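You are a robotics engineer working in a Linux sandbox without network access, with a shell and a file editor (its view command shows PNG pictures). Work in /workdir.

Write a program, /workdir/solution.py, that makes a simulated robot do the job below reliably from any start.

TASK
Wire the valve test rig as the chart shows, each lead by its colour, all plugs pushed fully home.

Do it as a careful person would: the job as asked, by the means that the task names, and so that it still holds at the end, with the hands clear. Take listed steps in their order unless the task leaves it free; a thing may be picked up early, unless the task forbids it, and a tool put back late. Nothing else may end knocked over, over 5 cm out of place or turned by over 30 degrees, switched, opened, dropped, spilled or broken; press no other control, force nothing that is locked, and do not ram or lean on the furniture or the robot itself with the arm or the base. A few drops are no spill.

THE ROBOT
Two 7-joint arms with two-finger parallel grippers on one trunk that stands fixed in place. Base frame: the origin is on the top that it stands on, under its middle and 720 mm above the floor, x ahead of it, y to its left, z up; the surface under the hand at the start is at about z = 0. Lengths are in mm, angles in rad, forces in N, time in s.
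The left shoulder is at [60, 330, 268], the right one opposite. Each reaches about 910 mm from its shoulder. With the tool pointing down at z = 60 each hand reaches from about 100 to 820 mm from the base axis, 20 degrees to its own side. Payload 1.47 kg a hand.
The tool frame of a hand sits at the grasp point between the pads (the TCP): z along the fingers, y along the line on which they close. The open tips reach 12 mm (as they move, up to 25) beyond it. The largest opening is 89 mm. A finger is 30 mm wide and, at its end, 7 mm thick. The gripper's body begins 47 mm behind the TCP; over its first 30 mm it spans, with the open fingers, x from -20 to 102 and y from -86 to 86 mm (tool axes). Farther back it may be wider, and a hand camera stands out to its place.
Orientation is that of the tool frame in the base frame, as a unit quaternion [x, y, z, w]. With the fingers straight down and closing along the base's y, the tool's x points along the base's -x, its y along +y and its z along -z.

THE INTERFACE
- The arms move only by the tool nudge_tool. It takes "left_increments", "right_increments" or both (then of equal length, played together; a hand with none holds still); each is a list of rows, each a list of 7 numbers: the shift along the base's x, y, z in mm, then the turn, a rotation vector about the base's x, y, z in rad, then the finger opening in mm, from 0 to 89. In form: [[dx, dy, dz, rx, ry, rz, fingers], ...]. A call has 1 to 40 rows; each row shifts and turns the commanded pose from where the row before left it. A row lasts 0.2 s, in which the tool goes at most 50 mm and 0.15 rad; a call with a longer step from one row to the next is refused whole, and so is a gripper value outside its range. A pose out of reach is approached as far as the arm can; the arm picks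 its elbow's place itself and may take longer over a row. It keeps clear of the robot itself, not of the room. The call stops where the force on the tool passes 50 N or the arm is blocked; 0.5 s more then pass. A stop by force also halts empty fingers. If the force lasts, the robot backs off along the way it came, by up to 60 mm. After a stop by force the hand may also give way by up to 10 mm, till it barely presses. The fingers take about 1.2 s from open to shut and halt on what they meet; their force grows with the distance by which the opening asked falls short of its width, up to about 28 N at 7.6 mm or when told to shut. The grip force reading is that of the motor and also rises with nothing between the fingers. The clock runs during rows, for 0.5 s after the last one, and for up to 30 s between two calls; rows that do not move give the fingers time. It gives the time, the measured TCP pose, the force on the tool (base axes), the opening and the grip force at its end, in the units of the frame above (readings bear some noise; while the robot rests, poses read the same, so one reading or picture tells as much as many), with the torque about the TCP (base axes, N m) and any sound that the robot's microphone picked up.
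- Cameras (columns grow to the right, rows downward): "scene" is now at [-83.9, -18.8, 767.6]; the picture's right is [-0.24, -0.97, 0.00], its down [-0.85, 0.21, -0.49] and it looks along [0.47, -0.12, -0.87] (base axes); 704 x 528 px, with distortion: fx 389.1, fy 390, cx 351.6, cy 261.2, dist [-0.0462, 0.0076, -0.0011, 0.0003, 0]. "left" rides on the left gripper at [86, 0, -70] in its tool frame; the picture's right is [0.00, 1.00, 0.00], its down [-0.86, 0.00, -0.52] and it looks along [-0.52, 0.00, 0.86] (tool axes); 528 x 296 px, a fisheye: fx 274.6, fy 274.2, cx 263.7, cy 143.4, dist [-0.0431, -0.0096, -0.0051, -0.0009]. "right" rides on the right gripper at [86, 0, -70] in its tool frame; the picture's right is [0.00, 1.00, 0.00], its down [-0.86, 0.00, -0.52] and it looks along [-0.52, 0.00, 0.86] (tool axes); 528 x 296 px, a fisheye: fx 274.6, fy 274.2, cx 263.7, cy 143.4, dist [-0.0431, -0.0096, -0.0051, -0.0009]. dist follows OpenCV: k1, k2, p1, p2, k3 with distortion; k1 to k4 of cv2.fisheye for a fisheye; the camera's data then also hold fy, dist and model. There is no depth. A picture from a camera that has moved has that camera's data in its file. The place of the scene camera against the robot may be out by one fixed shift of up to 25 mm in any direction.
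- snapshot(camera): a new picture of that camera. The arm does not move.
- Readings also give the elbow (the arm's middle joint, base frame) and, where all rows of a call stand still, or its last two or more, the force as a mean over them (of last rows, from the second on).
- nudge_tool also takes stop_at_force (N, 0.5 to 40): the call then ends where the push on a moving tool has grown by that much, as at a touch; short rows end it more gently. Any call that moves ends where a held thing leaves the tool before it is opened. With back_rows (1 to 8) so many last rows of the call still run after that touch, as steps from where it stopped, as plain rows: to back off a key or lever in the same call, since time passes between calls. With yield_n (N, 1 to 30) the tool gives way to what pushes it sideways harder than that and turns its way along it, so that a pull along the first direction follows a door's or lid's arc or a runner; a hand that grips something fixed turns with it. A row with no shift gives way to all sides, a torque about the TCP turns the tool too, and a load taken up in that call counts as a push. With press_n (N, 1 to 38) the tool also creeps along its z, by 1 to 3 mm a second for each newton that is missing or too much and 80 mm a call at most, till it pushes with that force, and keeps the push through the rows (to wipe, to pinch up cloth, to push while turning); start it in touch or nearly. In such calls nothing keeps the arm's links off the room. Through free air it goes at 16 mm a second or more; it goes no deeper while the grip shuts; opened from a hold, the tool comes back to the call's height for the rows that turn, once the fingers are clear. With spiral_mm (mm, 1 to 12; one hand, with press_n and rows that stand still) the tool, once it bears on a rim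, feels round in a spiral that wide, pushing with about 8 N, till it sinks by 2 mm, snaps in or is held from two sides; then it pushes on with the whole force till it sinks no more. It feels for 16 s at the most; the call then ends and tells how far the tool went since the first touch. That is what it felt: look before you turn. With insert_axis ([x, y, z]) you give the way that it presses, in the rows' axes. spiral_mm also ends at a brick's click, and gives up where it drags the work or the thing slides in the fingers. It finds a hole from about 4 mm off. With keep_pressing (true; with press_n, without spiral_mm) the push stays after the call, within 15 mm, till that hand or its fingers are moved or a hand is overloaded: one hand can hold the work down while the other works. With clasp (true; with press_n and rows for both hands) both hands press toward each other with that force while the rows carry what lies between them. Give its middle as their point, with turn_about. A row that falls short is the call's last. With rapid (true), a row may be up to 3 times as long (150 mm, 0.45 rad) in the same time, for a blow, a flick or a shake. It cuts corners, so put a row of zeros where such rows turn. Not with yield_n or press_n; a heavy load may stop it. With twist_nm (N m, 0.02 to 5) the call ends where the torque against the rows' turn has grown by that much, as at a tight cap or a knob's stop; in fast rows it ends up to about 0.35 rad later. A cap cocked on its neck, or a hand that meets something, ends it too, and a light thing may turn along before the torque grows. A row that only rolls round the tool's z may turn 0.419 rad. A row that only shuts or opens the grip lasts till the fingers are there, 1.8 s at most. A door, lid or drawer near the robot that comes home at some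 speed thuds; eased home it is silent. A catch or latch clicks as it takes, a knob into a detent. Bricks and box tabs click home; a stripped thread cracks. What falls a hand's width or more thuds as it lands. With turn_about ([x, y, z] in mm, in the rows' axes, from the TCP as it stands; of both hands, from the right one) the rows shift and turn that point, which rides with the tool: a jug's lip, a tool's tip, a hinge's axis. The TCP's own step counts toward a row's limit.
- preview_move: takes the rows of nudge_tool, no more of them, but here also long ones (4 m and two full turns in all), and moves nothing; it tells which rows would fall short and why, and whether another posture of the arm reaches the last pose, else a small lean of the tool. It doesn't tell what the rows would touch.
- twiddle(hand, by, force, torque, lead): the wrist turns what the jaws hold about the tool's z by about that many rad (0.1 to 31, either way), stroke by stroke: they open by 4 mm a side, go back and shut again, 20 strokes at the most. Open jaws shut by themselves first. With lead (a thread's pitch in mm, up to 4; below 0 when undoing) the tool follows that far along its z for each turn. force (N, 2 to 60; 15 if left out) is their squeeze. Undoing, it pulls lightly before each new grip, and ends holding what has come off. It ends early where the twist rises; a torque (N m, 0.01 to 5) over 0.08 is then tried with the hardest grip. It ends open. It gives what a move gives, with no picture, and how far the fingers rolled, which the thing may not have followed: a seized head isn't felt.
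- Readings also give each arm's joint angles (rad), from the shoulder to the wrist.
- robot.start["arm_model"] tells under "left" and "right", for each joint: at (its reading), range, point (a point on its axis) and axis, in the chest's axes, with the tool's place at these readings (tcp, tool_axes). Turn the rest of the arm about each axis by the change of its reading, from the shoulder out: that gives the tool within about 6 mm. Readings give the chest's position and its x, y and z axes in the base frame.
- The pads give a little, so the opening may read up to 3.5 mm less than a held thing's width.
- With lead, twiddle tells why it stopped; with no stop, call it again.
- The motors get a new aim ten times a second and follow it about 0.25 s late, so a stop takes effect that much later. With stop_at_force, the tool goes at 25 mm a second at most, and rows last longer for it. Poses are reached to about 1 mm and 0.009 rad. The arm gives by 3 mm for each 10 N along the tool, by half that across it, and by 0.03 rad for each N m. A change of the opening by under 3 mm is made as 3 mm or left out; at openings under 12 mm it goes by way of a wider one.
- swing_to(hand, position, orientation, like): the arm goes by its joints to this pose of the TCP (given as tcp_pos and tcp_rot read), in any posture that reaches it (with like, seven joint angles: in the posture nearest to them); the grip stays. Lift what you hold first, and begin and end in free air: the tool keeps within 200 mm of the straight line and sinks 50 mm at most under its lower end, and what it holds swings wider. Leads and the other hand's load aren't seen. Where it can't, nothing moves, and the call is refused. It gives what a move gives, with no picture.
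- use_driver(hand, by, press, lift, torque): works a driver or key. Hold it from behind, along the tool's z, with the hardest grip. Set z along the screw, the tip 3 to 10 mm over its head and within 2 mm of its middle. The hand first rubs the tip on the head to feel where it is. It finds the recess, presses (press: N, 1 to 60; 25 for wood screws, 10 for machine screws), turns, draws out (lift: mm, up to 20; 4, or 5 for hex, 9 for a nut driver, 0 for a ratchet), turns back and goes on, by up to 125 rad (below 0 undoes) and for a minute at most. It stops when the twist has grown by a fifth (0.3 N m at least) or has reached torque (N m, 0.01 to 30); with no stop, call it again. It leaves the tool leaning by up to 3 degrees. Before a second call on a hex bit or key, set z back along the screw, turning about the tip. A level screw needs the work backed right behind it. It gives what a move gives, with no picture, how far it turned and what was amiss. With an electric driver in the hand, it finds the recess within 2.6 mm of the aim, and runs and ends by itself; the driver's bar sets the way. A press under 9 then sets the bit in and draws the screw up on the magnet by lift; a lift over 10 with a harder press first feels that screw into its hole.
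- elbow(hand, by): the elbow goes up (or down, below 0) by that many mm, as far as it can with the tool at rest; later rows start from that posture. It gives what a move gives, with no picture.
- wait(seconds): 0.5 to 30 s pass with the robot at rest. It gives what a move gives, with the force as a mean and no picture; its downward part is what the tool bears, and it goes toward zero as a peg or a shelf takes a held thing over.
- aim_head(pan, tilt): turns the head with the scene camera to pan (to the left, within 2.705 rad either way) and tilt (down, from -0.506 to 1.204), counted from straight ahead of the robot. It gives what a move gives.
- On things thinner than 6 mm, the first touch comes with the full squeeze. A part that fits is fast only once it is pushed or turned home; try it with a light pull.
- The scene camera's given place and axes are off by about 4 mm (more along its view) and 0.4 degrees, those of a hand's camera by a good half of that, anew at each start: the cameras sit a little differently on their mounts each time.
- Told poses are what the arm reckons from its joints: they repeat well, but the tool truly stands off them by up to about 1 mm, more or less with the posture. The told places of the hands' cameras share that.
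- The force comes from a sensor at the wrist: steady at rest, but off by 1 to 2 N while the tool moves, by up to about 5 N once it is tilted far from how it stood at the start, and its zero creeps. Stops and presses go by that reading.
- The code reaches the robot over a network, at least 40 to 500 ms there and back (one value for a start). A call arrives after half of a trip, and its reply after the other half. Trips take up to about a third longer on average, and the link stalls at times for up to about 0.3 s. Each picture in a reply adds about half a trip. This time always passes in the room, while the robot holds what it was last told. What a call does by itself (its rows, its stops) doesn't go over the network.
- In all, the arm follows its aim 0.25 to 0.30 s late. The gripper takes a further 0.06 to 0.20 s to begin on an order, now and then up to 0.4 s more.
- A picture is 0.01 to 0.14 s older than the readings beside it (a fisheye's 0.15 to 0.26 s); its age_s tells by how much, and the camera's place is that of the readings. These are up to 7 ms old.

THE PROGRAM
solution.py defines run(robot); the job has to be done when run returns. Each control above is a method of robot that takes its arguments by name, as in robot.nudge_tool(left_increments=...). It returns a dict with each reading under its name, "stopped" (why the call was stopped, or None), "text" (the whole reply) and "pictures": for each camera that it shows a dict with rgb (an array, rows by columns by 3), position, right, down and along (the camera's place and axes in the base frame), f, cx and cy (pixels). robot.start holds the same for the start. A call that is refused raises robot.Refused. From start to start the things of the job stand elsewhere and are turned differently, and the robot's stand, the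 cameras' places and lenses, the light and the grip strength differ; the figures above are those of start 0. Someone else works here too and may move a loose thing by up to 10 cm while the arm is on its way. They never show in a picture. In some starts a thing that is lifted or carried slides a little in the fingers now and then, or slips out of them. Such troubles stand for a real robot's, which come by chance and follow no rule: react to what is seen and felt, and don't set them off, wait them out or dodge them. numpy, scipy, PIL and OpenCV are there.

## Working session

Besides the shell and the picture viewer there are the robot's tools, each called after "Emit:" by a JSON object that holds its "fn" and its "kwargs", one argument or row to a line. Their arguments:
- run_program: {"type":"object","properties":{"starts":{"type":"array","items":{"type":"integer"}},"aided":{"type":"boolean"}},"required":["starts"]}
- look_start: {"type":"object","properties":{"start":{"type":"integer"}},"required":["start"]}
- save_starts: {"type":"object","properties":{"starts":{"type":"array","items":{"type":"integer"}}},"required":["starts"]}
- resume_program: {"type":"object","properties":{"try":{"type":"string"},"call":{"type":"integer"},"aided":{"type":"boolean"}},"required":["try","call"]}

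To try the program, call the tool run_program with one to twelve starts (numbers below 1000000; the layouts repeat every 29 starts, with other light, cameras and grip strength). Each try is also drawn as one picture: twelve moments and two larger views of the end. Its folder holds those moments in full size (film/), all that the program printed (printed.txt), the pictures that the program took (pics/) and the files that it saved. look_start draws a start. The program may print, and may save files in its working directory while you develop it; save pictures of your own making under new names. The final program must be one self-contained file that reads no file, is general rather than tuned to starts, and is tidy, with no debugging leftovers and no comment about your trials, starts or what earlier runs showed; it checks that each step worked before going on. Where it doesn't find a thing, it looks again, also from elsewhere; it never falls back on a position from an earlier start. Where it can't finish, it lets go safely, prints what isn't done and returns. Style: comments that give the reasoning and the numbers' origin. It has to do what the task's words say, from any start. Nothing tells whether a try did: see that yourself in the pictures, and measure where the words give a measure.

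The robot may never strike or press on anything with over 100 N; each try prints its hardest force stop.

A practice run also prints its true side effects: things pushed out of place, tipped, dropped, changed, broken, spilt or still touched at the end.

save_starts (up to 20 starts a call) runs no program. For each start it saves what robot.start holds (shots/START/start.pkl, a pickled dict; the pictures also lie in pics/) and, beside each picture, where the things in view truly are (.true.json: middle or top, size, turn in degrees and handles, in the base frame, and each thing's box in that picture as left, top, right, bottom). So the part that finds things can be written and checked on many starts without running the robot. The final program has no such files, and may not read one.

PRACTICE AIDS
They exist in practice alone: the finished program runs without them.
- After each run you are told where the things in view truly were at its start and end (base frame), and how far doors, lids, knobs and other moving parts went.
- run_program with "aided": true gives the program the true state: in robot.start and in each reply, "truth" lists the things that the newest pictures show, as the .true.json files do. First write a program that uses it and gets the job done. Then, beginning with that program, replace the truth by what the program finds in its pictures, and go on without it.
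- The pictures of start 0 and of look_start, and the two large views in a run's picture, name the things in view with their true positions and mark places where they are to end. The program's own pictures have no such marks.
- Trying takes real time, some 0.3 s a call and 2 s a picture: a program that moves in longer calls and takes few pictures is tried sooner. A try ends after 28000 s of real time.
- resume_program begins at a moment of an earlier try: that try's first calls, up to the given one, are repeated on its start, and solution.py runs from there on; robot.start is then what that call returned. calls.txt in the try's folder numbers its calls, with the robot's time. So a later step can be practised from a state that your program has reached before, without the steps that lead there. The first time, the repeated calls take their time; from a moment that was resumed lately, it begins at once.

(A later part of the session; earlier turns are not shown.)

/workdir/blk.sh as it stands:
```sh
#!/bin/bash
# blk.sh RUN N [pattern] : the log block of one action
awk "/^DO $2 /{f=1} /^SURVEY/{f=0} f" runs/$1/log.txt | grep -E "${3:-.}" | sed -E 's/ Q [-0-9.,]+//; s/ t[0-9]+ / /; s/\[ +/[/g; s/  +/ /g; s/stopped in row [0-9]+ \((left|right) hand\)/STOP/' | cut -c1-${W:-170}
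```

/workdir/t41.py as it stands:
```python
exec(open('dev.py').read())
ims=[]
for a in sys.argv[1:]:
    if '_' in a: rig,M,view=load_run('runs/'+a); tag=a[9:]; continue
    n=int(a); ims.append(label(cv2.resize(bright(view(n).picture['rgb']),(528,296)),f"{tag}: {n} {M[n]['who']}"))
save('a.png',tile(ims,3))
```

View /workdir/runs/043_start196/film.png

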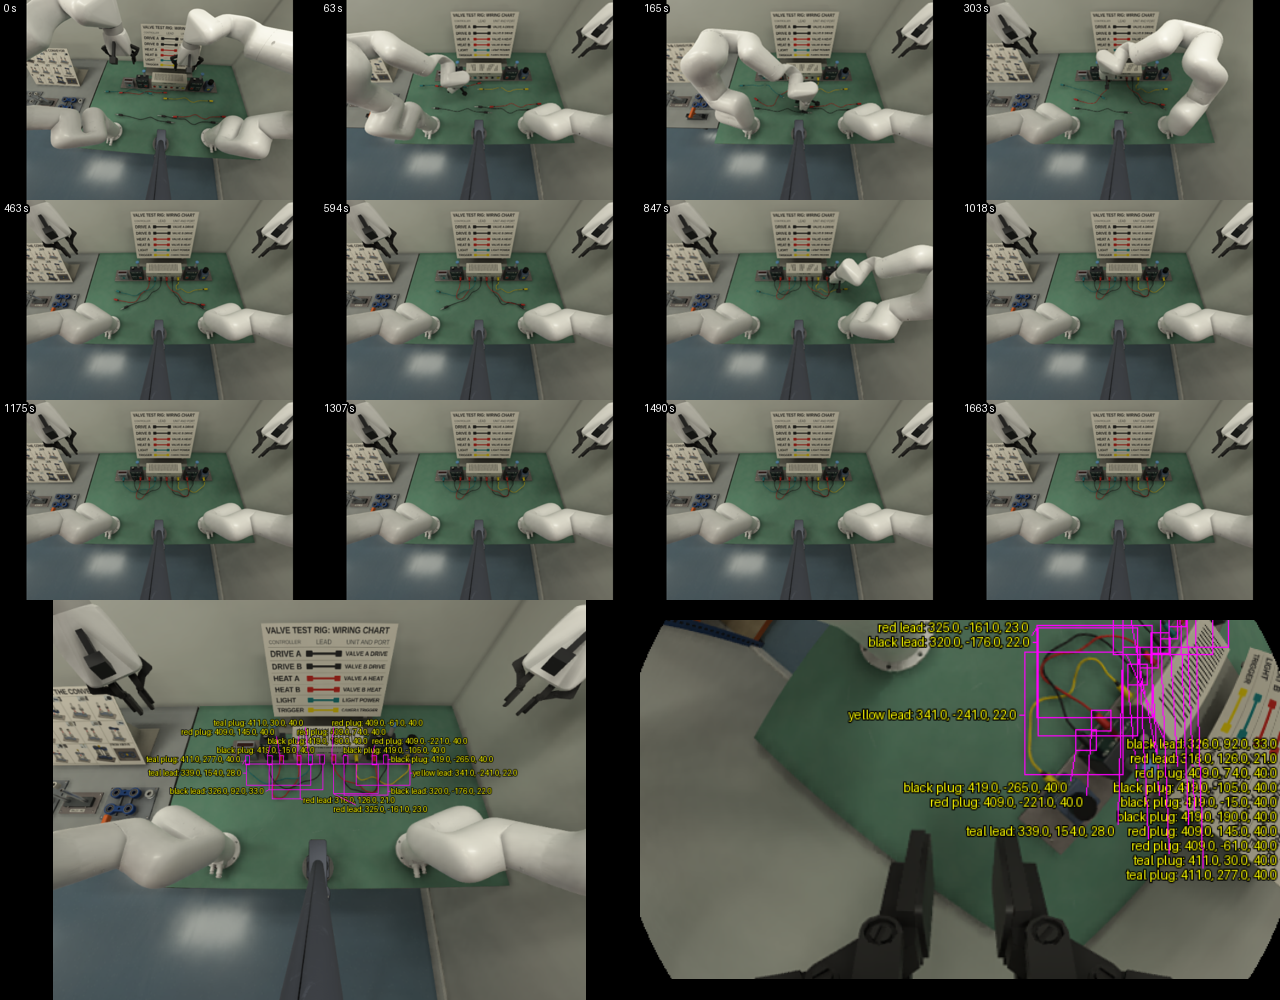

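```bash
cd /workdir && W=220 ./blk.sh 043_start196 669 | tail -60; cat src/g_arm.py
```

```text
696 push<insert r nudge [5. 0. 0.] -> [370.9 -265.4 59.4] [-0.1 0.1 -14. ] F [0.7 0.2 -0.3] M [1 13 -2] op 16.1 g 28.4 gap 96 q4 2.92 q7 -2.26 
697 push<insert r nudge [2.7 0.1 0. ] -> [372.9 -265.2 59.4] [-0.1 0.1 -14. ] F [0.4 0.1 -0.4] M [3 9 -1] op 16.1 g 27.9 gap 97 q4 2.91 q7 -2.27 
698 push<insert r nudge [2.7 0. -0. ] -> [374.8 -265.2 59.4] [0.4 -0.4 -13.7] F [-1.8 -0.6 -0.9] M [2 27 -4] op 16.1 g 27.8 gap 99 q4 2.90 q7 -2.28 
699 push<insert r nudge [2.7 -0.2 -0.2] -> [374.8 -265. 58.1] [0.1 -0. -13.7] F [-7.5 0.3 1.8] M [2 26 1] op 16.1 g 28.2 gap 100 q4 2.90 q7 -2.28 
700 push<insert r nudge [2.7 0.1 0.6] -> [375. -265.1 58.2] [0.2 -0.1 -13.3] F [-13.1 0.9 3. ] M [6 32 4] op 16.1 g 28.4 gap 99 q4 2.90 q7 -2.29 
701 push<insert r nudge [-6.2 0.2 -1.7] -> [374.8 -265. 57.7] [0.1 -0.1 -13.8] F [-2.2 -0.5 0.2] M [2 17 -3] op 16.1 g 28.1 gap 101 q4 2.91 q7 -2.28 
702 insert<connect r nudge [-8. -0. 0.] -> [367.5 -266. 58.6] [0.1 -0. -14. ] F [1.2 -0.3 -0.2] M [6 16 0] op 16.1 g 27.4 gap 96 q4 2.93 q7 -2.25 
703 insert<connect r nudge [-2.8 0.7 -0.1] -> [364.7 -265. 58.3] [-0. 0. -18.2] F [1.2 -0.3 -0.2] M [3 14 0] op 16.1 g 27.3 gap 105 q4 2.96 q7 -2.06 
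704 push<insert r nudge [5. 0. 0.] -> [369.6 -264.7 58.1] [0.1 -0.1 -18.8] F [0.8 0. -0.3] M [2 13 -1] op 16.1 g 27.1 gap 110 q4 2.94 q7 -2.04 
705 push<insert r nudge [2.7 0.1 -0. ] -> [372.1 -264.6 57.9] [-0. 0. -18.2] F [0.7 -0.1 -0.2] M [5 14 -1] op 16.1 g 27.9 gap 110 q4 2.93 q7 -2.08 
706 push<insert r nudge [2.7 0.1 0. ] -> [373.1 -264.4 57.4] [0.1 -0.1 -17.9] F [-2.9 0. 0.1] M [6 21 2] op 16.1 g 28.2 gap 111 q4 2.93 q7 -2.09 
707 push<insert r nudge [2.7 0.1 0.1] -> [373. -264.5 56.9] [0.2 0.3 -17.9] F [-9.3 -0.3 3. ] M [0 20 -3] op 16.1 g 28.3 gap 112 q4 2.93 q7 -2.09 
708 push<insert r nudge [2.7 0. 1. ] -> [373. -264.1 56.7] [-0.1 -0.2 -18.3] F [-11.6 -0.3 1.6] M [4 32 -2] op 16.1 g 28.2 gap 114 q4 2.93 q7 -2.06 
709 push<insert r nudge [-7.5 0.6 -2.6] -> [373. -264.1 56.7] [-0.1 0.2 -18.3] F [0.4 0.2 -0.2] M [1 15 -1] op 16.1 g 28.1 gap 114 q4 2.93 q7 -2.06 
710 insert<connect r nudge [-7.7 -0. 0. ] -> [365.2 -264.1 56.9] [-0.1 0.2 -18.3] F [1.7 -0.3 -0.2] M [4 21 0] op 16.1 g 27.9 gap 109 q4 2.95 q7 -2.05 
711 insert<connect r nudge [-1.6 -1.2 -0.1] -> [363.3 -265.2 56.7] [-0. -0.2 -23. ] F [1.4 -0.6 0.1] M [7 19 2] op 16.1 g 27.8 gap 121 q4 2.94 q7 -1.68 
712 push<insert r nudge [5. 0. 0.] -> [368.1 -265.5 56.6] [-0. -0.2 -23. ] F [0.9 -0.1 -0.4] M [5 14 0] op 16.1 g 28.0 gap 125 q4 2.92 q7 -1.68 
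713 push<insert r nudge [2.7 0.2 -0.1] -> [371.5 -264.2 56.4] [-0. -0.2 -23. ] F [0.5 0. -0.2] M [3 11 0] op 16.1 g 27.8 gap 127 q4 2.91 q7 -1.68 
714 push<insert r nudge [2.7 0.2 -0.1] -> [372.9 -264.3 56.7] [-0.2 0.4 -23. ] F [-3. -1. 2.3] M [4 7 -4] op 16.1 g 27.9 gap 128 q4 2.90 q7 -1.67 
715 push<insert r nudge [2.7 -0.1 0.7] -> [373.3 -264.8 57. ] [0.2 -0.2 -22.4] F [-7.1 -1.7 4.6] M [-1 5 -9] op 16.1 g 27.8 gap 127 q4 2.91 q7 -1.74 
716 push<insert r nudge [2.7 -0.3 1.3] -> [379.5 -265. 57.9] [0.1 -0.1 -23. ] F [0.9 -0.9 -0.4] M [3 13 -4] op 16.1 g 27.5 gap 130 q4 2.89 q7 -1.71 
717 push<insert r nudge [2.7 -0.1 -0.1] -> [380.4 -265.2 57.9] [0. 0.2 -22.8] F [-2.3 -1. 0.9] M [1 6 -7] op 16.1 g 28.5 gap 131 q4 2.88 q7 -1.71 
718 push<insert r nudge [2.7 -0.1 0.2] -> [381.3 -265.3 58. ] [0. 0.2 -22.6] F [-6.4 -1.5 2. ] M [1 12 -7] op 16.1 g 27.9 gap 131 q4 2.88 q7 -1.74 
719 push<insert r nudge [2.7 -0.3 0.6] -> [382.8 -265. 57.9] [-0.1 -0.3 -22.8] F [-8.4 -1.9 2.2] M [5 14 -7] op 16.1 g 28.1 gap 130 q4 2.88 q7 -1.71 
720 push<insert r nudge [2.7 -0.4 0.6] -> [383.7 -265.4 57.9] [0.5 0. -22.5] F [-11.5 -0.2 2.3] M [4 15 -2] op 16.1 g 27.5 gap 128 q4 2.88 q7 -1.76 
721 push<insert r nudge [2.7 0.1 0.7] -> [387.4 -265.3 57.1] [0.3 -0.1 -22.3] F [-7.2 -0.6 -2.7] M [4 31 -4] op 15.6 g 27.9 gap 124 q4 2.87 q7 -1.78 
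722 push<insert r nudge [2.7 0. -0.8] -> [388.9 -265.1 56.9] [-0. -0.2 -22.7] F [-11.2 0.1 -0.3] M [4 20 0] op 15.6 g 27.9 gap 124 q4 2.86 q7 -1.72 
723 push<insert r nudge [2.7 0.2 -0.1] -> [390.4 -265.1 56.6] [-0.1 0.1 -23.1] F [-13.2 -2.1 1.8] M [-1 18 -1] op 15.6 g 27.8 gap 123 q4 2.85 q7 -1.67 
724 push<insert r nudge [2.7 -0.4 0.5] -> [391.5 -265.2 56.7] [0.2 0.2 -23. ] F [-17.7 -1. 4.3] M [1 13 -5] op 15.6 g 27.7 gap 122 q4 2.85 q7 -1.70 
725 push<insert r nudge [2.7 -0.1 1.3] -> [394.7 -265.3 56.7] [0.2 0.2 -22.6] F [-13.7 0.2 -1.8] M [5 30 0] op 15.6 g 27.8 gap 119 q4 2.84 q7 -1.75 
726 push<insert r nudge [2.7 0.2 -0.6] -> [399. -265.3 56.5] [0.2 0.2 -22.7] F [-11.9 -0.1 -0.7] M [5 31 -2] op 15.6 g 27.8 gap 115 q4 2.83 q7 -1.74 
727 push<insert r nudge [2.7 0.2 -0.2] -> [399.7 -265.3 56.5] [-0.1 -0.3 -22.8] F [-16. -2.1 3.3] M [5 32 12] op 15.6 g 28.0 gap 115 q4 2.82 q7 -1.73 
728 push<insert r nudge [2.7 -0.4 1. ] -> [399.7 -265.4 56.5] [0.1 -0.1 -22.7] F [-22. -0.9 4.7] M [-4 26 -9] op 15.6 g 27.9 gap 115 q4 2.83 q7 -1.75 
729 push<insert r nudge [2.7 -0.1 1.4] -> [399.8 -265.4 56.6] [0.1 -0.1 -22.5] F [-27.1 -1.3 4.2] M [-2 26 -6] op 15.6 g 27.9 gap 114 q4 2.83 q7 -1.77 
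730 push<insert r nudge [-1.7 -0.2 0.1] -> [399.2 -265.2 55.4] [-0. 0.5 -24.7] F [-23.7 -1.9 2.9] M [5 59 5] op 15.6 g 27.7 gap 108 q4 2.77 q7 -1.42 
731 push<insert r nudge [0.1 -0.4 -0.3] -> [398.5 -265.3 54.5] [0.1 0.2 -27. ] F [-24.5 0.4 2.6] M [16 71 -1] op 15.6 g 28.0 gap 100 q4 2.73 q7 -1.09 
732 push<insert r nudge [-0.3 0.3 -0.5] -> [397.8 -265.3 53.4] [-0. -0.1 -29.9] F [-21.8 -0.2 -3.1] M [9 75 -3] op 15.6 g 28.0 gap 98 q4 2.73 q7 -0.83 
733 push<insert r nudge [-14.5 1.5 -8.6] -> [397.7 -265.3 53.3] [0.1 -0.1 -30.1] F [-0.3 -0.2 2.7] M [2 36 0] op 15.6 g 28.3 gap 98 q4 2.73 q7 -0.81 
734 insert<connect r nudge [0. 0. 0.] -> [397.5 -265.3 53.2] [0.1 -0.1 -30.6] F [0.5 0.3 0. ] M [-3 16 -3] op 23.6 g 0.1 gap 98 q4 2.73 q7 -0.78 
735 shove<insert r nudge stop [-32.9 -0. 6.4] -> [364.9 -265.4 60.3] [-0.1 -0.2 -13.9] F [0.9 -0.1 -0.1] M [1 15 0] op 23.6 g 0.0 gap 111 q4 2.95 q7 -2.34 
736 shove<insert r nudge [0. 0. 0.] -> [364.9 -265.2 60.2] [-0.1 -0.2 -13.9] F [0.7 0.4 -0.2] M [5 17 0] op 9.6 g 0.5 gap 111 q4 2.95 q7 -2.34 
737 shove<insert r nudge [2.7 0. 0. ] -> [368. -265.1 60. ] [-0.1 -0.2 -13.9] F [0.7 0.4 -0.1] M [1 13 -1] op 9.6 g 0.2 gap 113 q4 2.94 q7 -2.35 
738 shove<insert r nudge [2.7 0. 0. ] -> [370.4 -265. 60. ] [0.4 0.3 -13.9] F [1.1 0.1 -0.2] M [0 18 1] op 9.6 g 0.2 gap 113 q4 2.94 q7 -2.38 
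739 shove<insert r nudge [2.7 0. 0. ] -> [373. -264.9 59.9] [-0.1 -0.2 -13.9] F [0.2 -0.4 0.3] M [3 20 1] op 9.6 g 0.0 gap 116 q4 2.93 q7 -2.36 
740 shove<insert r nudge [2.7 0. 0. ] -> [373.3 -264.8 59.5] [-0.1 0.1 -13.8] F [-4.5 -0.4 0.8] M [0 27 0] op 9.6 g 0.1 gap 115 q4 2.93 q7 -2.38 
741 shove<insert r nudge [2.7 0. 0. ] -> [373.5 -264.7 59.6] [-0.1 0.2 -13.6] F [-9.1 -0.7 3.7] M [4 30 0] op 9.6 g 0.0 gap 115 q4 2.93 q7 -2.38 
742 shove<insert r nudge [2.7 0. 0. ] -> [373.7 -265. 59.4] [0.3 -0. -13.7] F [-15.9 -0.9 7.4] M [-1 35 -7] op 9.6 g 0.1 gap 115 q4 2.93 q7 -2.39 
743 shove<insert r nudge [2.7 0. 1. ] -> [373.8 -264.8 59.5] [0.1 -0.2 -13.4] F [-18.9 -0.3 7.8] M [5 41 -2] op 9.6 g 0.0 gap 114 q4 2.92 q7 -2.38 
744 shove<insert r nudge [2.2 0. 1. ] -> [375.2 -264.8 59.9] [0.1 -0.1 -13.4] F [-0.2 0. 0.4] M [7 18 3] op 9.6 g 0.1 gap 114 q4 2.92 q7 -2.39 HEARD snap STOP: the force on the tool passed its limit at 50 N (the reading
PRINT VALVE B DRIVE: the right arm was STOP: the force on the tool passed its limit at 50 N (the readings are from after the stop); the commanded pose is now the measured one
745 park<let_go r swing -> [366.7 -265.2 102.8] [-0. -0.1 -13.6] F [1.1 -0.1 0. ] M [1 18 1] op 9.6 g 0.0 gap 88 q4 2.93 q7 -2.50 
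746 park<let_go r swing -> [340.3 -264.9 146.7] [-0. 0. -13.6] F [1.2 -0.3 0.2] M [5 20 1] op 9.6 g 0.1 gap 60 q4 2.96 q7 -2.54 
747 park<let_go r swing -> [313.6 -265.2 189.9] [-0. -0.1 -13.6] F [1.1 0. 0. ] M [0 19 1] op 9.6 g 0.0 gap 47 q4 2.94 q7 -2.59 
748 park<let_go r swing -> [325.3 -355.7 320.1] [-28. 2.7 4. ] F [1. 0.1 0. ] M [-2 17 1] op 9.6 g 0.1 gap 72 q4 2.36 q7 -2.49 
749 park<let_go r swing -> [279.4 -428.9 450. ] [-50.1 0.2 19.8] F [0.9 -0.1 -0.1] M [3 16 5] op 9.6 g 0.1 gap 76 q4 1.78 q7 -2.38 
750 scene_view<survey snap scene
751 survey<work l nudge [0. 0. 0.] -> [279.9 370.7 449.8] [36. -0.1 20.3] F [0.2 0.1 -0.5] M [-3 3 0] op 23.6 g 0.0 gap 250 q4 1.81 q7 -2.40 
752 survey<work snap left
753 survey<work r nudge [0. 0. 0.] -> [279.5 -428.7 449.9] [-50. -0. 19.9] F [1.4 -0.1 -0.3] M [3 22 6] op 9.6 g 0.2 gap 76 q4 1.78 q7 -2.38 
754 survey<work snap right


# -------------------------------------------------------------------------------- an arm

class Setback(Exception):
    """A step did not work. The job goes on from a new look at the table."""


class NoRoom(Setback):
    """A plug cannot be handled where it lies."""


class Snag(Setback):
    """The lead in the hand pulls on something."""


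class Arm:
    """An arm with its gripper and camera, and its latest readings."""

    def __init__(self, robot, hand):
        self.robot, self.hand, self.side = robot, hand, SIDE[hand]
        self.snaps = 0                      # how many plugs were heard to latch while it moved
        self.read(robot.start)
        self.mount = np.zeros(3)            # correction of the camera's place
        self.aim_error = np.zeros(3)        # how far off it found the sockets so far
        self.grip = 89.0                    # the opening asked
        self.home = self.joints             # where it rests while the other arm works
        self.trail = []                     # the postures that it swung from since it left home
        self.free_force = self.force        # the reading in the air over its latest grip
        self.taken_at = 0                   # the trail's length when it last gripped something

    def read(self, reply):
        self.tcp, self.force, self.joints = (
            vec(*reply[f"{self.hand}_{name}"]) for name in ("tcp_pos", "force", "joint angles"))
        self.axes = Rotation.from_quat(reply[self.hand + "_tcp_rot"]).as_matrix()
        self.opening, self.stopped = reply[self.hand + "_opening"], reply.get("stopped") or ""
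        self.snaps += "snap" in str(reply.get("heard"))

    def bearing(self, point):
        x, y, _ = point - shoulder(self.hand)
        return np.arctan2(y, x)

    @property
    def pose(self):
        yaw, roll, tilt = Rotation.from_matrix(self.axes * (-1, 1, -1)).as_euler("ZXY")
        return np.r_[self.tcp, yaw, -tilt, roll]

    @property
    def loaded(self):
        """Whether the fingers were told to shut and something keeps them apart."""
        return self.grip == SHUT and self.opening > 1.5

    def nudge(self, shift=(0, 0, 0), spin=(0, 0, 0), step=25.0, still=0, **options):
        """Shifts and turns the commanded pose in rows of about step mm."""
        count = min(int(max(np.linalg.norm(shift) / step, np.linalg.norm(spin) / 0.12)) + 1, 36)
        row = (np.r_[shift, spin] / count).tolist()
        rows = [row + [self.grip]] * count + [[0.0] * 6 + [self.grip]] * still
        self.read(self.robot.nudge_tool(**{self.hand + "_increments": rows}, **options))
        if self.stopped and not options:
            raise Setback(f"the {self.hand} arm was {self.stopped}")

    def spin_to(self, pose):
        return Rotation.from_matrix(tool_axes(*pose[3:]) @ self.axes.T).as_rotvec()

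    def go(self, pose, **options):
        self.nudge(pose[:3] - self.tcp, self.spin_to(pose), **options)

    def set_grip(self, opening):
        if opening != self.grip:
            self.grip = opening
            self.nudge()

    def check_slack(self):
        """A lead that trails freely pulls with less than 2 N, and a plug may come out at 5 N."""
        if self.loaded and np.linalg.norm(self.force - self.free_force) > 3.5:
            raise Snag("the lead snagged")

    def swing(self, joints, wary=True):
        """Goes straight by its joints, in parts short enough for the robot to keep to them. With
        a lead it goes 25 mm at a time, since a taut one pulls harder by 1 N a millimetre."""
        parts = abs((joints - self.joints) * (1, 1, 1, 1, 1, 1, 0.6)).max() / 0.8
        if wary and self.loaded:
            parts = max(parts, np.linalg.norm(forward(self.hand, joints)[2] - self.tcp) / 25)
        for part in np.linspace(self.joints, joints, int(parts) + 2)[1:]:
            tcp, axes = (rows[0] for rows in forward(self.hand, part)[2:])
            self.trail.append(self.joints)
            try:
                self.read(self.robot.swing_to(
                    hand=self.hand, position=tcp.tolist(), like=part.tolist(),
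                    orientation=Rotation.from_matrix(axes).as_quat().tolist()))
            except self.robot.Refused:      # a straight move may pass nearer to the robot itself
                self.nudge(tcp - self.tcp, Rotation.from_matrix(axes @ self.axes.T).as_rotvec())
            if wary:
                self.check_slack()
            off = self.joints - part
            if abs(part[1]) < 0.25:         # with the upper arm upright, joints 1 and 3 are as one
                off[0] = off[2] = off[0] + off[2]
            if self.stopped or np.linalg.norm(self.tcp - tcp) > 15 or abs(off).max() > 0.7:
                raise Setback(f"the {self.hand} arm was held up")

    def retrace(self, length):
        """Goes back the way it came, till its trail is that short."""
        while len(self.trail) > length:
            before = self.trail[:-1]
            try:
                self.swing(self.trail[-1], wary=False)
            finally:
                self.trail = before

    def view(self, picture):
        return View(picture, self.mount, (self.tcp, self.axes, self.opening))

    def look(self):
        """A picture from the hand, after a pause: it is older than the readings that place it."""
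        self.nudge()
        return self.view(self.robot.snapshot(camera=self.hand)["pictures"][self.hand])
```

```bash
cd /workdir && grep -E "^(DO|PRINT|INSPECT)" runs/043_start181/log.txt | cut -c1-200; grep -E "^SURVEY" runs/043_start181/log.txt | sed -E 's/^(SURVEY [0-9]+).* (HEATA:[^ ]+).*/\1 \2/' | cut -c1-80
```

```text
DO 39 tow left HEAT A socket [374.3 -25.3  40. ] aim [0. 0. 0.] [-54.9  54.2  29.1  67.4  32.1   0. ] [-92.7 126.1  29.1 109.   32.1   0. ]
DO 70 connect right HEAT A socket [374.3 -25.3  40. ] aim [0. 0. 0.] [-94.9  83.7  27.1 -97.8  10.    0. ]
PRINT HEAT A: a finger came down on something
DO 93 tow left HEAT A socket [374.3 -25.3  40. ] aim [0. 0. 0.] [-89.  119.6  26.3  76.6   5.7   0. ] [-81.  143.6  26.3  76.6   5.7   0. ]
DO 122 connect left TRIGGER socket [ 374.2 -250.2   40. ] aim [0. 0. 0.] [-109.2   38.4   27.1   96.4   10.     0. ]
DO 180 connect left DRIVE B socket [ 374.2 -205.2   40. ] aim [-0.8  0.3 -0.9] [-147.8  -57.6   27.1   97.1   10.     0. ]
DO 243 connect left HEAT B socket [ 374.2 -160.2   40. ] aim [-1.8  0.3 -0.7] [-163.    46.5   27.1   82.8   10.     0. ]
DO 294 connect right LIGHT socket [374.3 -70.3  40. ] aim [0. 0. 0.] [-228.9    2.1   27.1 -107.1   10.     0. ]
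DO 352 connect right DRIVE A socket [ 374.3 -115.3   40. ] aim [ 0.1  0.1 -0.5] [-272.6   43.8   27.1  -95.7   10.     0. ]
DO 411 tow left VALVE A HEAT socket [374.4  44.7  40. ] aim [-2.   0.3 -0.5] [-34.2 436.4  26.3 277.1   5.7   0. ] [-58.2 428.4  26.3 277.1   5.7   0. ] BODY
DO 444 connect left VALVE A HEAT socket [374.4  44.7  40. ] aim [-2.   0.3 -0.5] [-57.2 420.8  27.8  94.3  14.    0. ]
DO 499 connect right VALVE B HEAT socket [ 374.1 -320.2   40. ] aim [ 0.4  0.2 -0.3] [-194.9 -282.4   27.1 -100.    10.     0. ]
DO 571 connect right VALVE B DRIVE socket [ 374.1 -365.2   40. ] aim [ 0.5  0.2 -0.7] [-123.2 -347.    27.8  -79.3   14.     0. ]
DO 635 connect left LIGHT POWER socket [374.5 177.2  40. ] aim [-2.1  0.2 -0.2] [-128.9  322.4   27.1   72.1   10.     0. ]
DO 684 connect right CAMERA TRIGGER socket [ 374.  -452.7   40. ] aim [ 1.3  0.5 -0.7] [ -65.8 -287.7   27.1  -77.9   10.     0. ]
DO 737 connect left VALVE A DRIVE socket [374.4  89.7  40. ] aim [-2.5  0.2 -0.3] [-225.9  270.8   27.1  115.7   10.     0. ]
DO 796 tow left HEAT A socket [374.3 -25.3  40. ] aim [-2.1  0.1 -0.4] [-61.2 132.1  29.1  68.3  32.1   0. ] [-164.4  171.9   29.1   85.5   32.1    0. ]
PRINT HEAT A: the lead snagged
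DO 829 connect right HEAT A socket [374.3 -25.3  40. ] aim [ 1.4  0.7 -0.5] [ -85.    82.2   27.1 -115.    10.     0. ]
PRINT HEAT A: no room for the fingers
DO 844 tow left HEAT A socket [374.3 -25.3  40. ] aim [-2.1  0.1 -0.4] [-62.9 128.7  26.3  72.    5.7   0. ] [-134.8   -7.4   26.3   72.     5.7    0. ]
PRINT HEAT A: the lead snagged
DO 877 tow left HEAT A socket [374.3 -25.3  40. ] aim [-2.1  0.1 -0.4] [-61.2 108.   26.3  60.2   5.7   0. ] [-133.1   19.9   26.3   60.2    5.7    0. ]
PRINT HEAT A: the lead snagged
DO 908 tow left HEAT A socket [374.3 -25.3  40. ] aim [-2.1  0.1 -0.4] [-57.3 112.4  29.1  32.1  32.1   0. ] [-128.2    7.3   29.1   60.7   32.1    0. ]
PRINT HEAT A: the lead snagged
DO 939 tow left HEAT A socket [374.3 -25.3  40. ] aim [-2.1  0.1 -0.4] [-53.9 103.1  29.1  18.9  32.1   0. ] [-141.5   62.3   29.1   36.1   32.1    0. ]
PRINT HEAT A: the lead snagged
DO 974 tow left HEAT A socket [374.3 -25.3  40. ] aim [-2.1  0.1 -0.4] [-91.5  83.7  26.3  18.6   5.7   0. ] [-163.5   59.7   26.3   18.6    5.7    0. ] BODY
PRINT HEAT A: a finger came down on something
DO 998 tow left HEAT A socket [374.3 -25.3  40. ] aim [-2.1  0.1 -0.4] [-50.8  94.1  29.1 -23.6  32.1   0. ] [-154.7   67.3   29.1   28.    32.1    0. ]
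PRINT HEAT A: a finger came down on something
DO 1023 tow left HEAT A socket [374.3 -25.3  40. ] aim [-2.1  0.1 -0.4] [-51.   96.3  29.1 -15.6  32.1   0. ] [-154.8   70.2   29.1   24.5   32.1    0. ]
PRINT HEAT A: no way on for the left arm
DO 1079 tow left HEAT A socket [374.3 -25.3  40. ] aim [-2.1  0.1 -0.4] [-51.  101.2  29.1  14.   32.1   0. ] [-154.6   60.3   29.1   31.2   32.1    0. ]
PRINT HEAT A: no room for the fingers
DO 1178 press right DRIVE A socket [ 374.3 -115.3   40. ] aim [ 1.4  0.7 -0.5] [-21.6  23.2  58.7  -0.   10.    0. ]
DO 1211 press left VALVE A DRIVE socket [374.4  89.7  40. ] aim [-2.1  0.1 -0.4] [-25.2 227.6  58.7  -0.   10.    0. ]
DO 1245 press right DRIVE B socket [ 374.2 -205.2   40. ] aim [ 1.4  0.7 -0.5] [-21.6 -66.8  58.7  -0.   10.    0. ]
DO 1279 press right VALVE B DRIVE socket [ 374.1 -365.2   40. ] aim [ 1.4  0.7 -0.5] [ -23.6 -226.8   59.3   -0.    14.     0. ]
DO 1317 press left VALVE A HEAT socket [374.4  44.7  40. ] aim [-2.1  0.1 -0.4] [-27.1 182.6  60.4  -0.   14.    0. ]
DO 1352 press right HEAT B socket [ 374.2 -160.2   40. ] aim [ 1.4  0.7 -0.5] [-21.6 -21.8  59.7  -0.   10.    0. ]
DO 1384 press right VALVE B HEAT socket [ 374.1 -320.2   40. ] aim [ 1.4  0.7 -0.5] [ -21.6 -181.8   59.7   -0.    10.     0. ]
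DO 1417 press right LIGHT socket [374.3 -70.3  40. ] aim [ 1.4  0.7 -0.5] [-21.6  68.2  59.7  -0.   10.    0. ]
DO 1449 press left LIGHT POWER socket [374.5 177.2  40. ] aim [-2.1  0.1 -0.4] [-25.2 315.1  59.7  -0.   10.    0. ]
DO 1483 press right TRIGGER socket [ 374.2 -250.2   40. ] aim [ 1.4  0.7 -0.5] [ -21.6 -111.8   59.7   -0.    10.     0. ]
DO 1518 press right CAMERA TRIGGER socket [ 374.  -452.7   40. ] aim [ 1.4  0.7 -0.5] [ -21.6 -314.3   59.7   -0.    10.     0. ]
INSPECT VALVE A DRIVE True
INSPECT VALVE A HEAT True
INSPECT LIGHT POWER True
INSPECT DRIVE A True
INSPECT LIGHT True
INSPECT DRIVE B True
INSPECT HEAT B True
INSPECT TRIGGER True
INSPECT VALVE B DRIVE True
INSPECT VALVE B HEAT True
INSPECT CAMERA TRIGGER True
PRINT Not known to be home: HEAT A
SURVEY 34 HEATA:(-55,8,-93|0.86)
SURVEY 65 HEATA:(-96,75,-98|0.89)
SURVEY 88 HEATA:(-96,75,-98|0.89)
SURVEY 117 HEATA:(-92,97,-104|0.89)
SURVEY 175 HEATA:(-92,97,-104|0.90)
SURVEY 238 HEATA:(-92,97,-103|0.89)
SURVEY 289 HEATA:(-92,98,-105|0.90)
SURVEY 347 HEATA:(-92,98,-104|0.84)
SURVEY 406 HEATA:(-92,98,-105|0.85)
SURVEY 439 HEATA:(-92,95,-106|0.82)
SURVEY 494 HEATA:(-113,104,-145|0.68)
SURVEY 566 HEATA:(-113,104,-144|0.70)
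SURVEY 630 HEATA:(-113,104,-145|0.69)
SURVEY 679 HEATA:(-113,105,-146|0.79)
SURVEY 732 HEATA:(-113,104,-145|0.75)
SURVEY 791 HEATA:(-78,72,-105|0.77)
SURVEY 824 HEATA:(-89,74,-115|0.73)
SURVEY 839 HEATA:(-90,73,-116|0.77)
SURVEY 872 HEATA:(-84,72,-121|0.70)
SURVEY 903 HEATA:(-83,72,-122|0.76)
SURVEY 934 HEATA:(-93,82,-151|0.69)
SURVEY 969 HEATA:(-94,83,-161|0.67)
SURVEY 993 HEATA:(-94,83,-165|0.69)
SURVEY 1018 HEATA:(-95,83,-165|0.70)
SURVEY 1035 HEATA:(-92,83,-165|0.72)
SURVEY 1074 HEATA:(-92,83,-165|0.72)
SURVEY 1090 HEATA:(-88,86,-166|0.56)
SURVEY 1129 HEATA:(-92,84,-164|0.71)
SURVEY 1206 HEATA:(-88,86,-166|0.56)
SURVEY 1240 HEATA:(-88,86,-166|0.56)
SURVEY 1274 HEATA:(-88,86,-166|0.56)
SURVEY 1312 HEATA:(-88,86,-166|0.56)
SURVEY 1347 HEATA:(-88,86,-166|0.56)
SURVEY 1379 HEATA:(-88,86,-166|0.56)
SURVEY 1412 HEATA:(-88,86,-166|0.56)
SURVEY 1444 HEATA:(-88,86,-166|0.56)
SURVEY 1478 HEATA:(-88,86,-166|0.56)
SURVEY 1513 HEATA:(-88,86,-166|0.56)
SURVEY 1550 HEATA:(-88,86,-166|0.56)
SURVEY 1589 HEATA:(-93,83,-162|0.71)
```

```bash
cd /workdir && cat dev.py | head -80; grep -n "snap " runs/043_start181/log.txt | awk '{print $1,$2,$4}' | sed -E 's/^[0-9]+://' | tr '\n' ';' | cut -c1-6000
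```

```text
import pickle,glob,json,sys,time
for f in sorted(glob.glob('/workdir/src/[a-w]_*.py')): exec(compile(open(f).read(),f,'exec'))
np.set_printoptions(precision=2,suppress=True,linewidth=190)
def hand_of(r,h): return np.array(r[h+'_tcp_pos']),Rotation.from_quat(r[h+'_tcp_rot']).as_matrix(),r[h+'_opening']
def load12(s):
    D=pickle.load(open(f'/workdir/runs/012_start{s}/views.pkl','rb')); st=pickle.load(open(f'/workdir/shots/{s}/start.pkl','rb'))
    M={'scene':np.zeros(3)}
    for h in HANDS:
        M[h]=calibrate_mount([View(st['pictures'][h],hand=hand_of(st,h))]+[View(v['pic'],hand=hand_of(v['r'],h)) for v in D if v['cam']==h and v['tag']=='park'])
    V={(v['tag'],v['cam']):View(v['pic'],M[v['cam']],None if v['cam']=='scene' else hand_of(v['r'],v['cam'])) for v in D}
    T={(t['name'].split()[0],tuple(t['centre'])) for v in D for t in v['truth'] if 'plug' in t['name']}
    return V,M,T
def painted(v):
    p=v.paint
    im=p['red'][...,None]*vec(255,0,0)+p['teal'][...,None]*vec(0,200,255)+p['yellow'][...,None]*vec(255,255,0)+p['black'][...,None]*vec(255,255,255)+p['mat'][...,None]*vec(0,60,0)+(1-v.clear)[...,None]*vec(70,0,70)
    return np.clip(im,0,255).astype('u1')
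def save(name,im): cv2.imwrite('/workdir/v/'+name,np.ascontiguousarray(im[...,::-1]))
def load_run(d):
    M=pickle.load(open(d+'/meta.pkl','rb')); fs=[f for f in sorted(glob.glob(d+'/pics/*.png'),key=lambda f:int(f.split('/')[-1].split('_')[0])) if '/000_' not in f]
    info=M['info']; out={}
    for m,f in zip(M['meta'],fs):
        assert f.endswith(m['cam']+'.png'),(f,m['cam'])
        m['file']=f; out[m['n']]=m
    def view(n):
        m=out[n]; pic=dict(m['pic'],rgb=cv2.imread(m['file'])[...,::-1].copy())
        return View(pic,info[m['cam']],None if m['cam']=='scene' else hand_of(m['r'],m['cam']))
    return Rig(*info['rig']),out,view
def bright(im,g=.7): im=np.array(im,float); return (255*np.clip(im/np.percentile(im,99.7),0,1)**g).astype('u1')
def tile(ims,cols):
    ims=list(ims)
    while len(ims)%cols: ims.append(np.zeros_like(ims[0]))
    return np.vstack([np.hstack(ims[i:i+cols]) for i in range(0,len(ims),cols)])
def label(im,t): im=np.ascontiguousarray(im); cv2.putText(im,str(t),(3,13),0,.45,(255,255,0),1,cv2.LINE_AA); return im
def log_states(d):
    """(n, who, hand, pose, joints, other joints, line) of each motion"""
    import re
    out=[]; last={}
    for l in open(d+'/log.txt'):
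        m=re.match(r'(\d+) t\d+ (\S+) ([lr]) .*-> \[([^\]]*)\] \[([^\]]*)\].* q4 (\S+) q7 (\S+)',l)
        if not m or 'aim_h' in l: continue
        h=HANDS[m[3]=='r']; p=np.array(m[4].split(),float); e=np.radians(np.array(m[5].split(),float)); pose=np.r_[p,e[0],-e[2],e[1]]
        Q=postures(h,p,tool_axes(*pose[3:]),0.01); Q=Q[abs(Q[:,4])<2.2]
        if not len(Q): continue
        c=abs(Q[:,6]-float(m[7]))+abs(Q[:,3]-float(m[6]))+(0.02*abs(Q-last[h]).sum(1) if h in last else 0.02*abs(Q[:,[0,2,4]]).sum(1)); last[h]=Q[c.argmin()]
        out.append((int(m[1]),m[2],h,pose,last[h],last.get(HANDS[h=='left']),l))
    return out
class Stub:
    class Refused(Exception): pass
def restore(d,n):
    """the job of a run just after its survey at call n"""
    M=pickle.load(open(d+'/meta.pkl','rb')); st=M['states'][n]; rig,P,view=load_run(d)
    rb=Stub(); rb.start=pickle.load(open('/workdir/shots/0/start.pkl','rb')); job=Job(rb); job.rig,job.scene_mount=Rig(*st['rig']),st['scene']
    for e,x in zip(job.ends,st['ends']):
        vars(e).update({k:v for k,v in x.items() if k in vars(e)}); e.plug=x['plug'] and Plug(*x['plug'])
    job.rig.boxes=np.array([*FIXTURES,*(e.box for e in job.ends if e.seated)])
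    for a,k in zip(job.arms,(2,3)):
        a.read({**rb.start,**P[n+2*k-1]['r']}); a.mount=st[a.hand]; a.grip=OPEN; a.aim_error=st['aim'][k-2]; a.home=st['home'][k-2]
    job.table=Table(job.rig,[view(n+k) for k in (1,3,5)])
    for c in RADIUS: match_plugs(job.table,[e for e in job.ends if e.colour==c])
    return job
def end_of(job,name): return [e for e in job.ends if e.name==name][0]
def top_view(rig,v,x0=-330,x1=20,y0=-560,y1=560,s=2):
    P=rig.to_base(grid(np.arange(x1,x0,-s),np.arange(y1,y0,-s),[3])); im=sample(np.asarray(v.picture['rgb']),v.project(P)); return im.reshape(len(np.arange(x1,x0,-s)),-1,3)
def story(d,upto=10**6,pick=None,cols=2,name='a.png'):
    rig,M,view=load_run(d); L=[l for l in open(d+'/log.txt') if l.startswith(('SURVEY','DO'))]; ims=[]
    for l,nx in zip(L,L[1:]+['']):
        if l.startswith('SURVEY') and int(l.split()[1])<=upto:
            n=int(l.split()[1]); ims.append(label(bright(top_view(rig,view(n+1))),f"{n} "+(nx.split(' socket')[0].split(' ',2)[2] if nx.startswith('DO') else '')))
    save(name,tile(ims if pick is None else [ims[k] for k in pick],cols))
5 prepare left;7 prepare right;14 look_from<prepare left;27 look_from<prepare right;34 scene_view<prepare scene;35 scene_view<survey scene;37 survey<work left;39 survey<work right;46 hover<tow left;49 come_near<tow left;66 scene_view<survey scene;68 survey<work left;70 survey<work right;76 hover<connect right;79 come_near<connect right;89 scene_view<survey scene;91 survey<work left;93 survey<work right;100 hover<tow left;103 come_near<tow left;118 scene_view<survey scene;120 survey<work left;122 survey<work right;129 hover<connect left;132 come_near<connect left;165 t201 l;176 scene_view<survey scene;178 survey<work left;180 survey<work right;186 hover<connect left;189 come_near<connect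 left;198 comb<connect left;228 t281 l;239 scene_view<survey scene;241 survey<work left;243 survey<work right;249 hover<connect left;252 come_near<connect left;279 t342 l;290 scene_view<survey scene;292 survey<work left;294 survey<work right;300 hover<connect right;303 come_near<connect right;337 t409 r;348 scene_view<survey scene;350 survey<work left;352 survey<work right;358 hover<connect right;361 come_near<connect right;396 t477 r;407 scene_view<survey scene;409 survey<work left;411 survey<work right;420 hover<tow left;423 come_near<tow left;440 scene_view<survey scene;442 survey<work left;444 survey<work right;451 hover<connect left;454 come_near<connect left;484 t585 l;495 scene_view<survey scene;497 survey<work left;499 survey<work right;508 hover<connect right;511 come_near<connect right;539 t650 r;567 scene_view<survey scene;569 survey<work left;571 survey<work right;579 hover<connect right;582 come_near<connect right;618 t742 r;631 scene_view<survey scene;633 survey<work left;635 survey<work right;641 hover<connect left;644 come_near<connect left;669 t804 l;680 scene_view<survey scene;682 survey<work left;684 survey<work right;692 hover<connect right;695 come_near<connect right;720 t866 r;733 scene_view<survey scene;735 survey<work left;737 survey<work right;743 hover<connect left;746 come_near<connect left;781 t939 l;792 scene_view<survey scene;794 survey<work left;796 survey<work right;803 hover<tow left;806 come_near<tow left;825 scene_view<survey scene;827 survey<work left;829 survey<work right;835 hover<connect right;840 scene_view<survey scene;842 survey<work left;844 survey<work right;851 hover<tow left;854 come_near<tow left;873 scene_view<survey scene;875 survey<work left;877 survey<work right;884 hover<tow left;887 come_near<tow left;904 scene_view<survey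 scene;906 survey<work left;908 survey<work right;915 hover<tow left;918 come_near<tow left;935 scene_view<survey scene;937 survey<work left;939 survey<work right;947 hover<tow left;950 come_near<tow left;970 scene_view<survey scene;972 survey<work left;974 survey<work right;981 hover<tow left;984 come_near<tow left;994 scene_view<survey scene;996 survey<work left;998 survey<work right;1006 hover<tow left;1009 come_near<tow left;1019 scene_view<survey scene;1021 survey<work left;1023 survey<work right;1030 hover<tow left;1036 scene_view<survey scene;1038 survey<work left;1040 survey<work right;1044 look_from<look_around left;1049 look_from<look_around left;1054 look_from<look_around left;1059 look_from<look_around right;1065 look_from<look_around right;1072 look_from<look_around right;1075 scene_view<survey scene;1077 survey<work left;1079 survey<work right;1086 hover<tow left;1091 scene_view<survey scene;1093 survey<work left;1095 survey<work right;1099 look_from<look_around left;1104 look_from<look_around left;1109 look_from<look_around left;1114 look_from<look_around right;1120 look_from<look_around right;1127 look_from<look_around right;1130 scene_view<survey scene;1132 survey<work left;1134 survey<work right;1140 look_from<inspect left;1150 look_from<inspect right;1160 look_from<inspect right;1172 look_from<inspect right;1207 scene_view<survey scene;1209 survey<work left;1211 survey<work right;1241 scene_view<survey scene;1243 survey<work left;1245 survey<work right;1275 scene_view<survey scene;1277 survey<work left;1279 survey<work right;1313 scene_view<survey scene;1315 survey<work left;1317 survey<work right;1348 scene_view<survey scene;1350 survey<work left;1352 survey<work right;1380 scene_view<survey scene;1382 survey<work left;1384 survey<work right;1413 scene_view<survey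 scene;1415 survey<work left;1417 survey<work right;1445 scene_view<survey scene;1447 survey<work left;1449 survey<work right;1479 scene_view<survey scene;1481 survey<work left;1483 survey<work right;1514 scene_view<survey scene;1516 survey<work left;1518 survey<work right;1551 scene_view<survey scene;1553 survey<work left;1555 survey<work right;1559 look_from<look_around left;1564 look_from<look_around left;1569 look_from<look_around left;1574 look_from<look_around right;1580 look_from<look_around right;1587 look_from<look_around right;1590 scene_view<survey scene;1592 survey<work left;1594 survey<work right;1600 look_from<inspect left;1610 look_from<inspect right;1620 look_from<inspect right;1632 look_from<inspect right;
```

View /workdir/runs/043_start181/film.png

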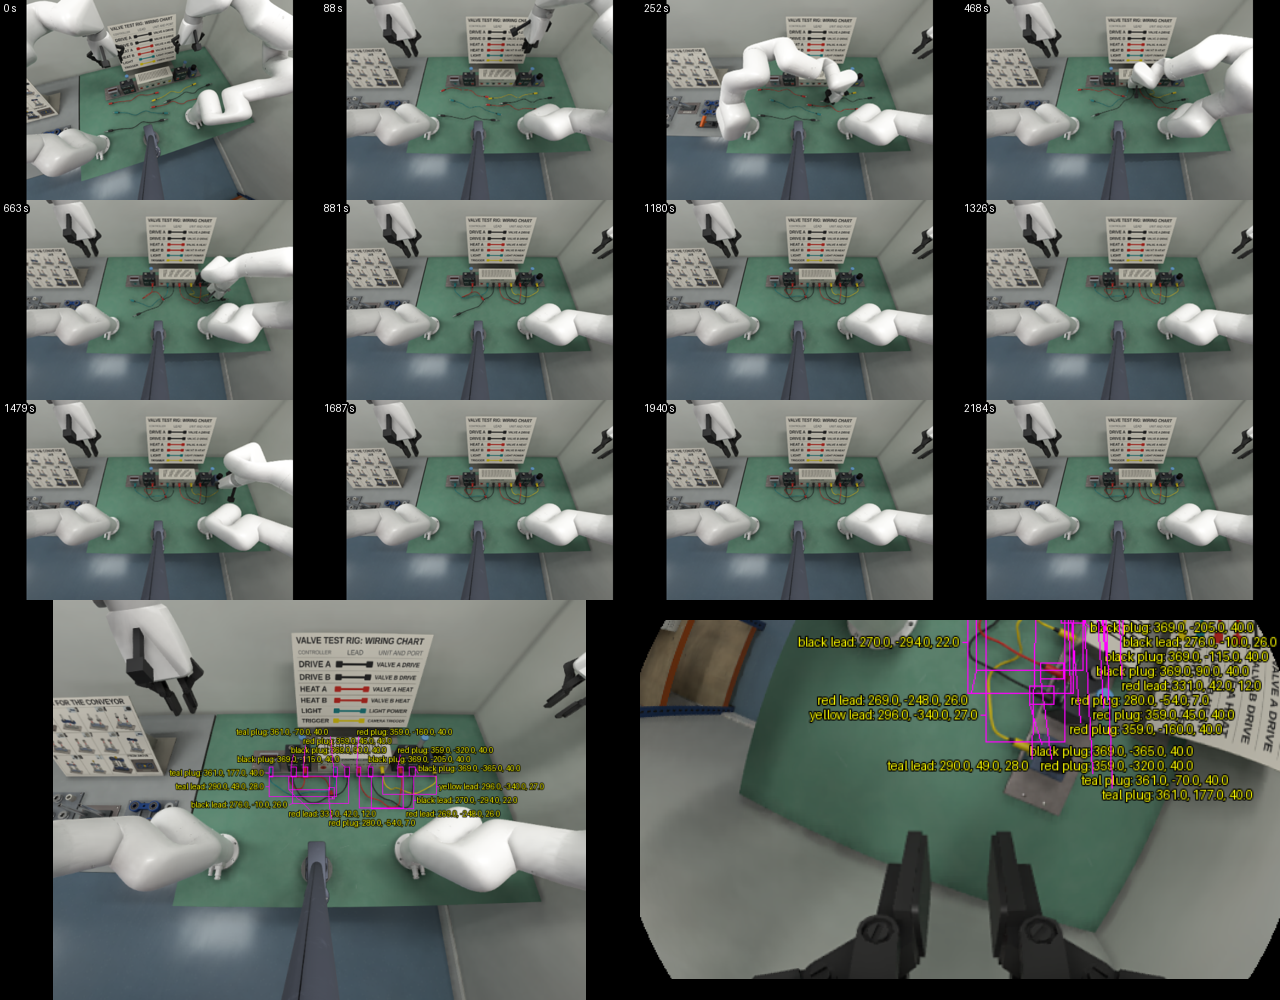

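```bash
cd /workdir && python t41.py 043_start181 46 76 79 100 451 803 835 851 884 947 981 1086 && W=200 ./blk.sh 043_start181 70 | head -30
```

```text
DO 70 connect right HEAT A socket [374.3 -25.3 40. ] aim [0. 0. 0.] [-94.9 83.7 27.1 -97.8 10. 0. ]
71 approach<hover r swing -> [373.2 -243.4 384.4] [-80.8 -3.3 1. ] F [0.3 0. 0.1] M [1 5 -1] op 23.9 g 0.0 gap 107 q4 2.01 q7 -1.43 
72 approach<hover r swing -> [264.2 -53.3 189.8] [-98. 0.2 -10.1] F [0. 0.1 0. ] M [0 0 -1] op 23.9 g 0.1 gap 113 q4 2.40 q7 -0.58 
73 approach<hover r swing -> [264.2 -53.9 145.5] [-98. 0.1 -10.1] F [0. 0.3 -0.1] M [-2 1 0] op 23.9 g 0.1 gap 115 q4 2.47 q7 -0.54 
74 approach<hover r swing -> [263.9 -53.9 102.1] [-98. 0.1 -10.1] F [0. 0. 0.1] M [1 2 0] op 23.9 g 0.1 gap 113 q4 2.52 q7 -0.49 
75 hover<connect r nudge [0. 0. 0.] -> [264.2 -54.1 102.2] [-98. 0.2 -10.1] F [0.1 0.3 0.3] M [-4 2 -1] op 23.9 g 0.0 gap 113 q4 2.53 q7 -0.49 
76 hover<connect snap right
77 travel<come_near r swing -> [273.3 -57.1 52.1] [-97.2 -0.1 -10.2] F [0.1 0.1 0. ] M [-1 2 -1] op 23.9 g 0.0 gap 109 q4 2.55 q7 -0.35 
78 come_near<connect r nudge [0. 0. 0.] -> [273.6 -57.6 52.3] [-97.2 -0. -10.2] F [0.2 0.2 0.2] M [-1 4 -1] op 23.9 g 0.1 gap 109 q4 2.55 q7 -0.35 
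79 come_near<connect snap right
80 land<take r nudge stop [4.9 -0.3 -7.2] -> [278.4 -57.7 45. ] [-97.1 -0.1 -9.7] F [0. 0.2 0.3] M [-1 1 -1] op 23.9 g 0.0 gap 101 q4 2.54 q7 -0.33 
81 touch_down<<genexpr> r nudge stop [0.1 -0.2 -21.9] -> [278.7 -57.2 31.7] [-97.1 0. -9.8] F [0. 0.7 0.8] M [-1 2 -1] op 23.9 g 0.2 gap 93 q4 2.54 q7 -0.27 STOP: the force on the tool changed by as m
82 touch_down<<genexpr> r nudge stop [-0.2 -0.7 -8.6] -> [278.8 -56.8 30.9] [-97.1 -0. -9.9] F [0.3 0.2 1.2] M [-2 4 -1] op 23.9 g 0.0 gap 92 q4 2.54 q7 -0.26 STOP: the force on the tool changed by as
PRINT HEAT A: a finger came down on something
83 let_go<work r nudge [0. 0. 25.] -> [278. -57.5 55.6] [-97.1 0.1 -9.7] F [-0.1 0. 0.1] M [1 -1 -1] op 23.9 g 0.0 gap 109 q4 2.54 q7 -0.37 
84 park<let_go r swing -> [268.6 -57.7 103.3] [-97. 0.3 -9.7] F [-0.1 0.3 0. ] M [-4 -1 0] op 23.9 g 0.1 gap 119 q4 2.53 q7 -0.50 
85 park<let_go r swing -> [266.4 -57.8 146.6] [-97. 0.2 -9.8] F [-0.2 0.1 0.1] M [0 -3 0] op 23.9 g 0.2 gap 121 q4 2.48 q7 -0.55 
86 park<let_go r swing -> [264.3 -58.1 189.9] [-97. 0.2 -9.8] F [0. -0.3 0.3] M [4 0 -1] op 23.9 g 0.1 gap 118 q4 2.41 q7 -0.59 
87 park<let_go r swing -> [375. -248.1 379.3] [-80.8 -3.7 1. ] F [-0.2 0.1 0.3] M [-1 -2 -1] op 23.9 g 0.1 gap 101 q4 2.02 q7 -1.42 
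88 park<let_go r swing -> [279.5 -526. 449.9] [-67.4 -0. 20.2] F [0.1 0. 0.1] M [-2 1 -1] op 23.9 g 0.0 gap 73 q4 1.62 q7 -2.25 
89 scene_view<survey snap scene
90 survey<work l nudge [0. 0. 0.] -> [280.1 274.1 449.4] [11.6 0.1 20.3] F [0.1 -0.1 -0.5] M [3 3 -2] op 20.5 g 0.1 gap 246 q4 1.81 q7 -2.54 
91 survey<work snap left
92 survey<work r nudge [0. 0. 0.] -> [279.6 -526. 449.9] [-67.4 -0.1 20.1] F [0. 0.1 0. ] M [-3 1 0] op 23.9 g 0.1 gap 73 q4 1.62 q7 -2.25 
93 survey<work snap right
```

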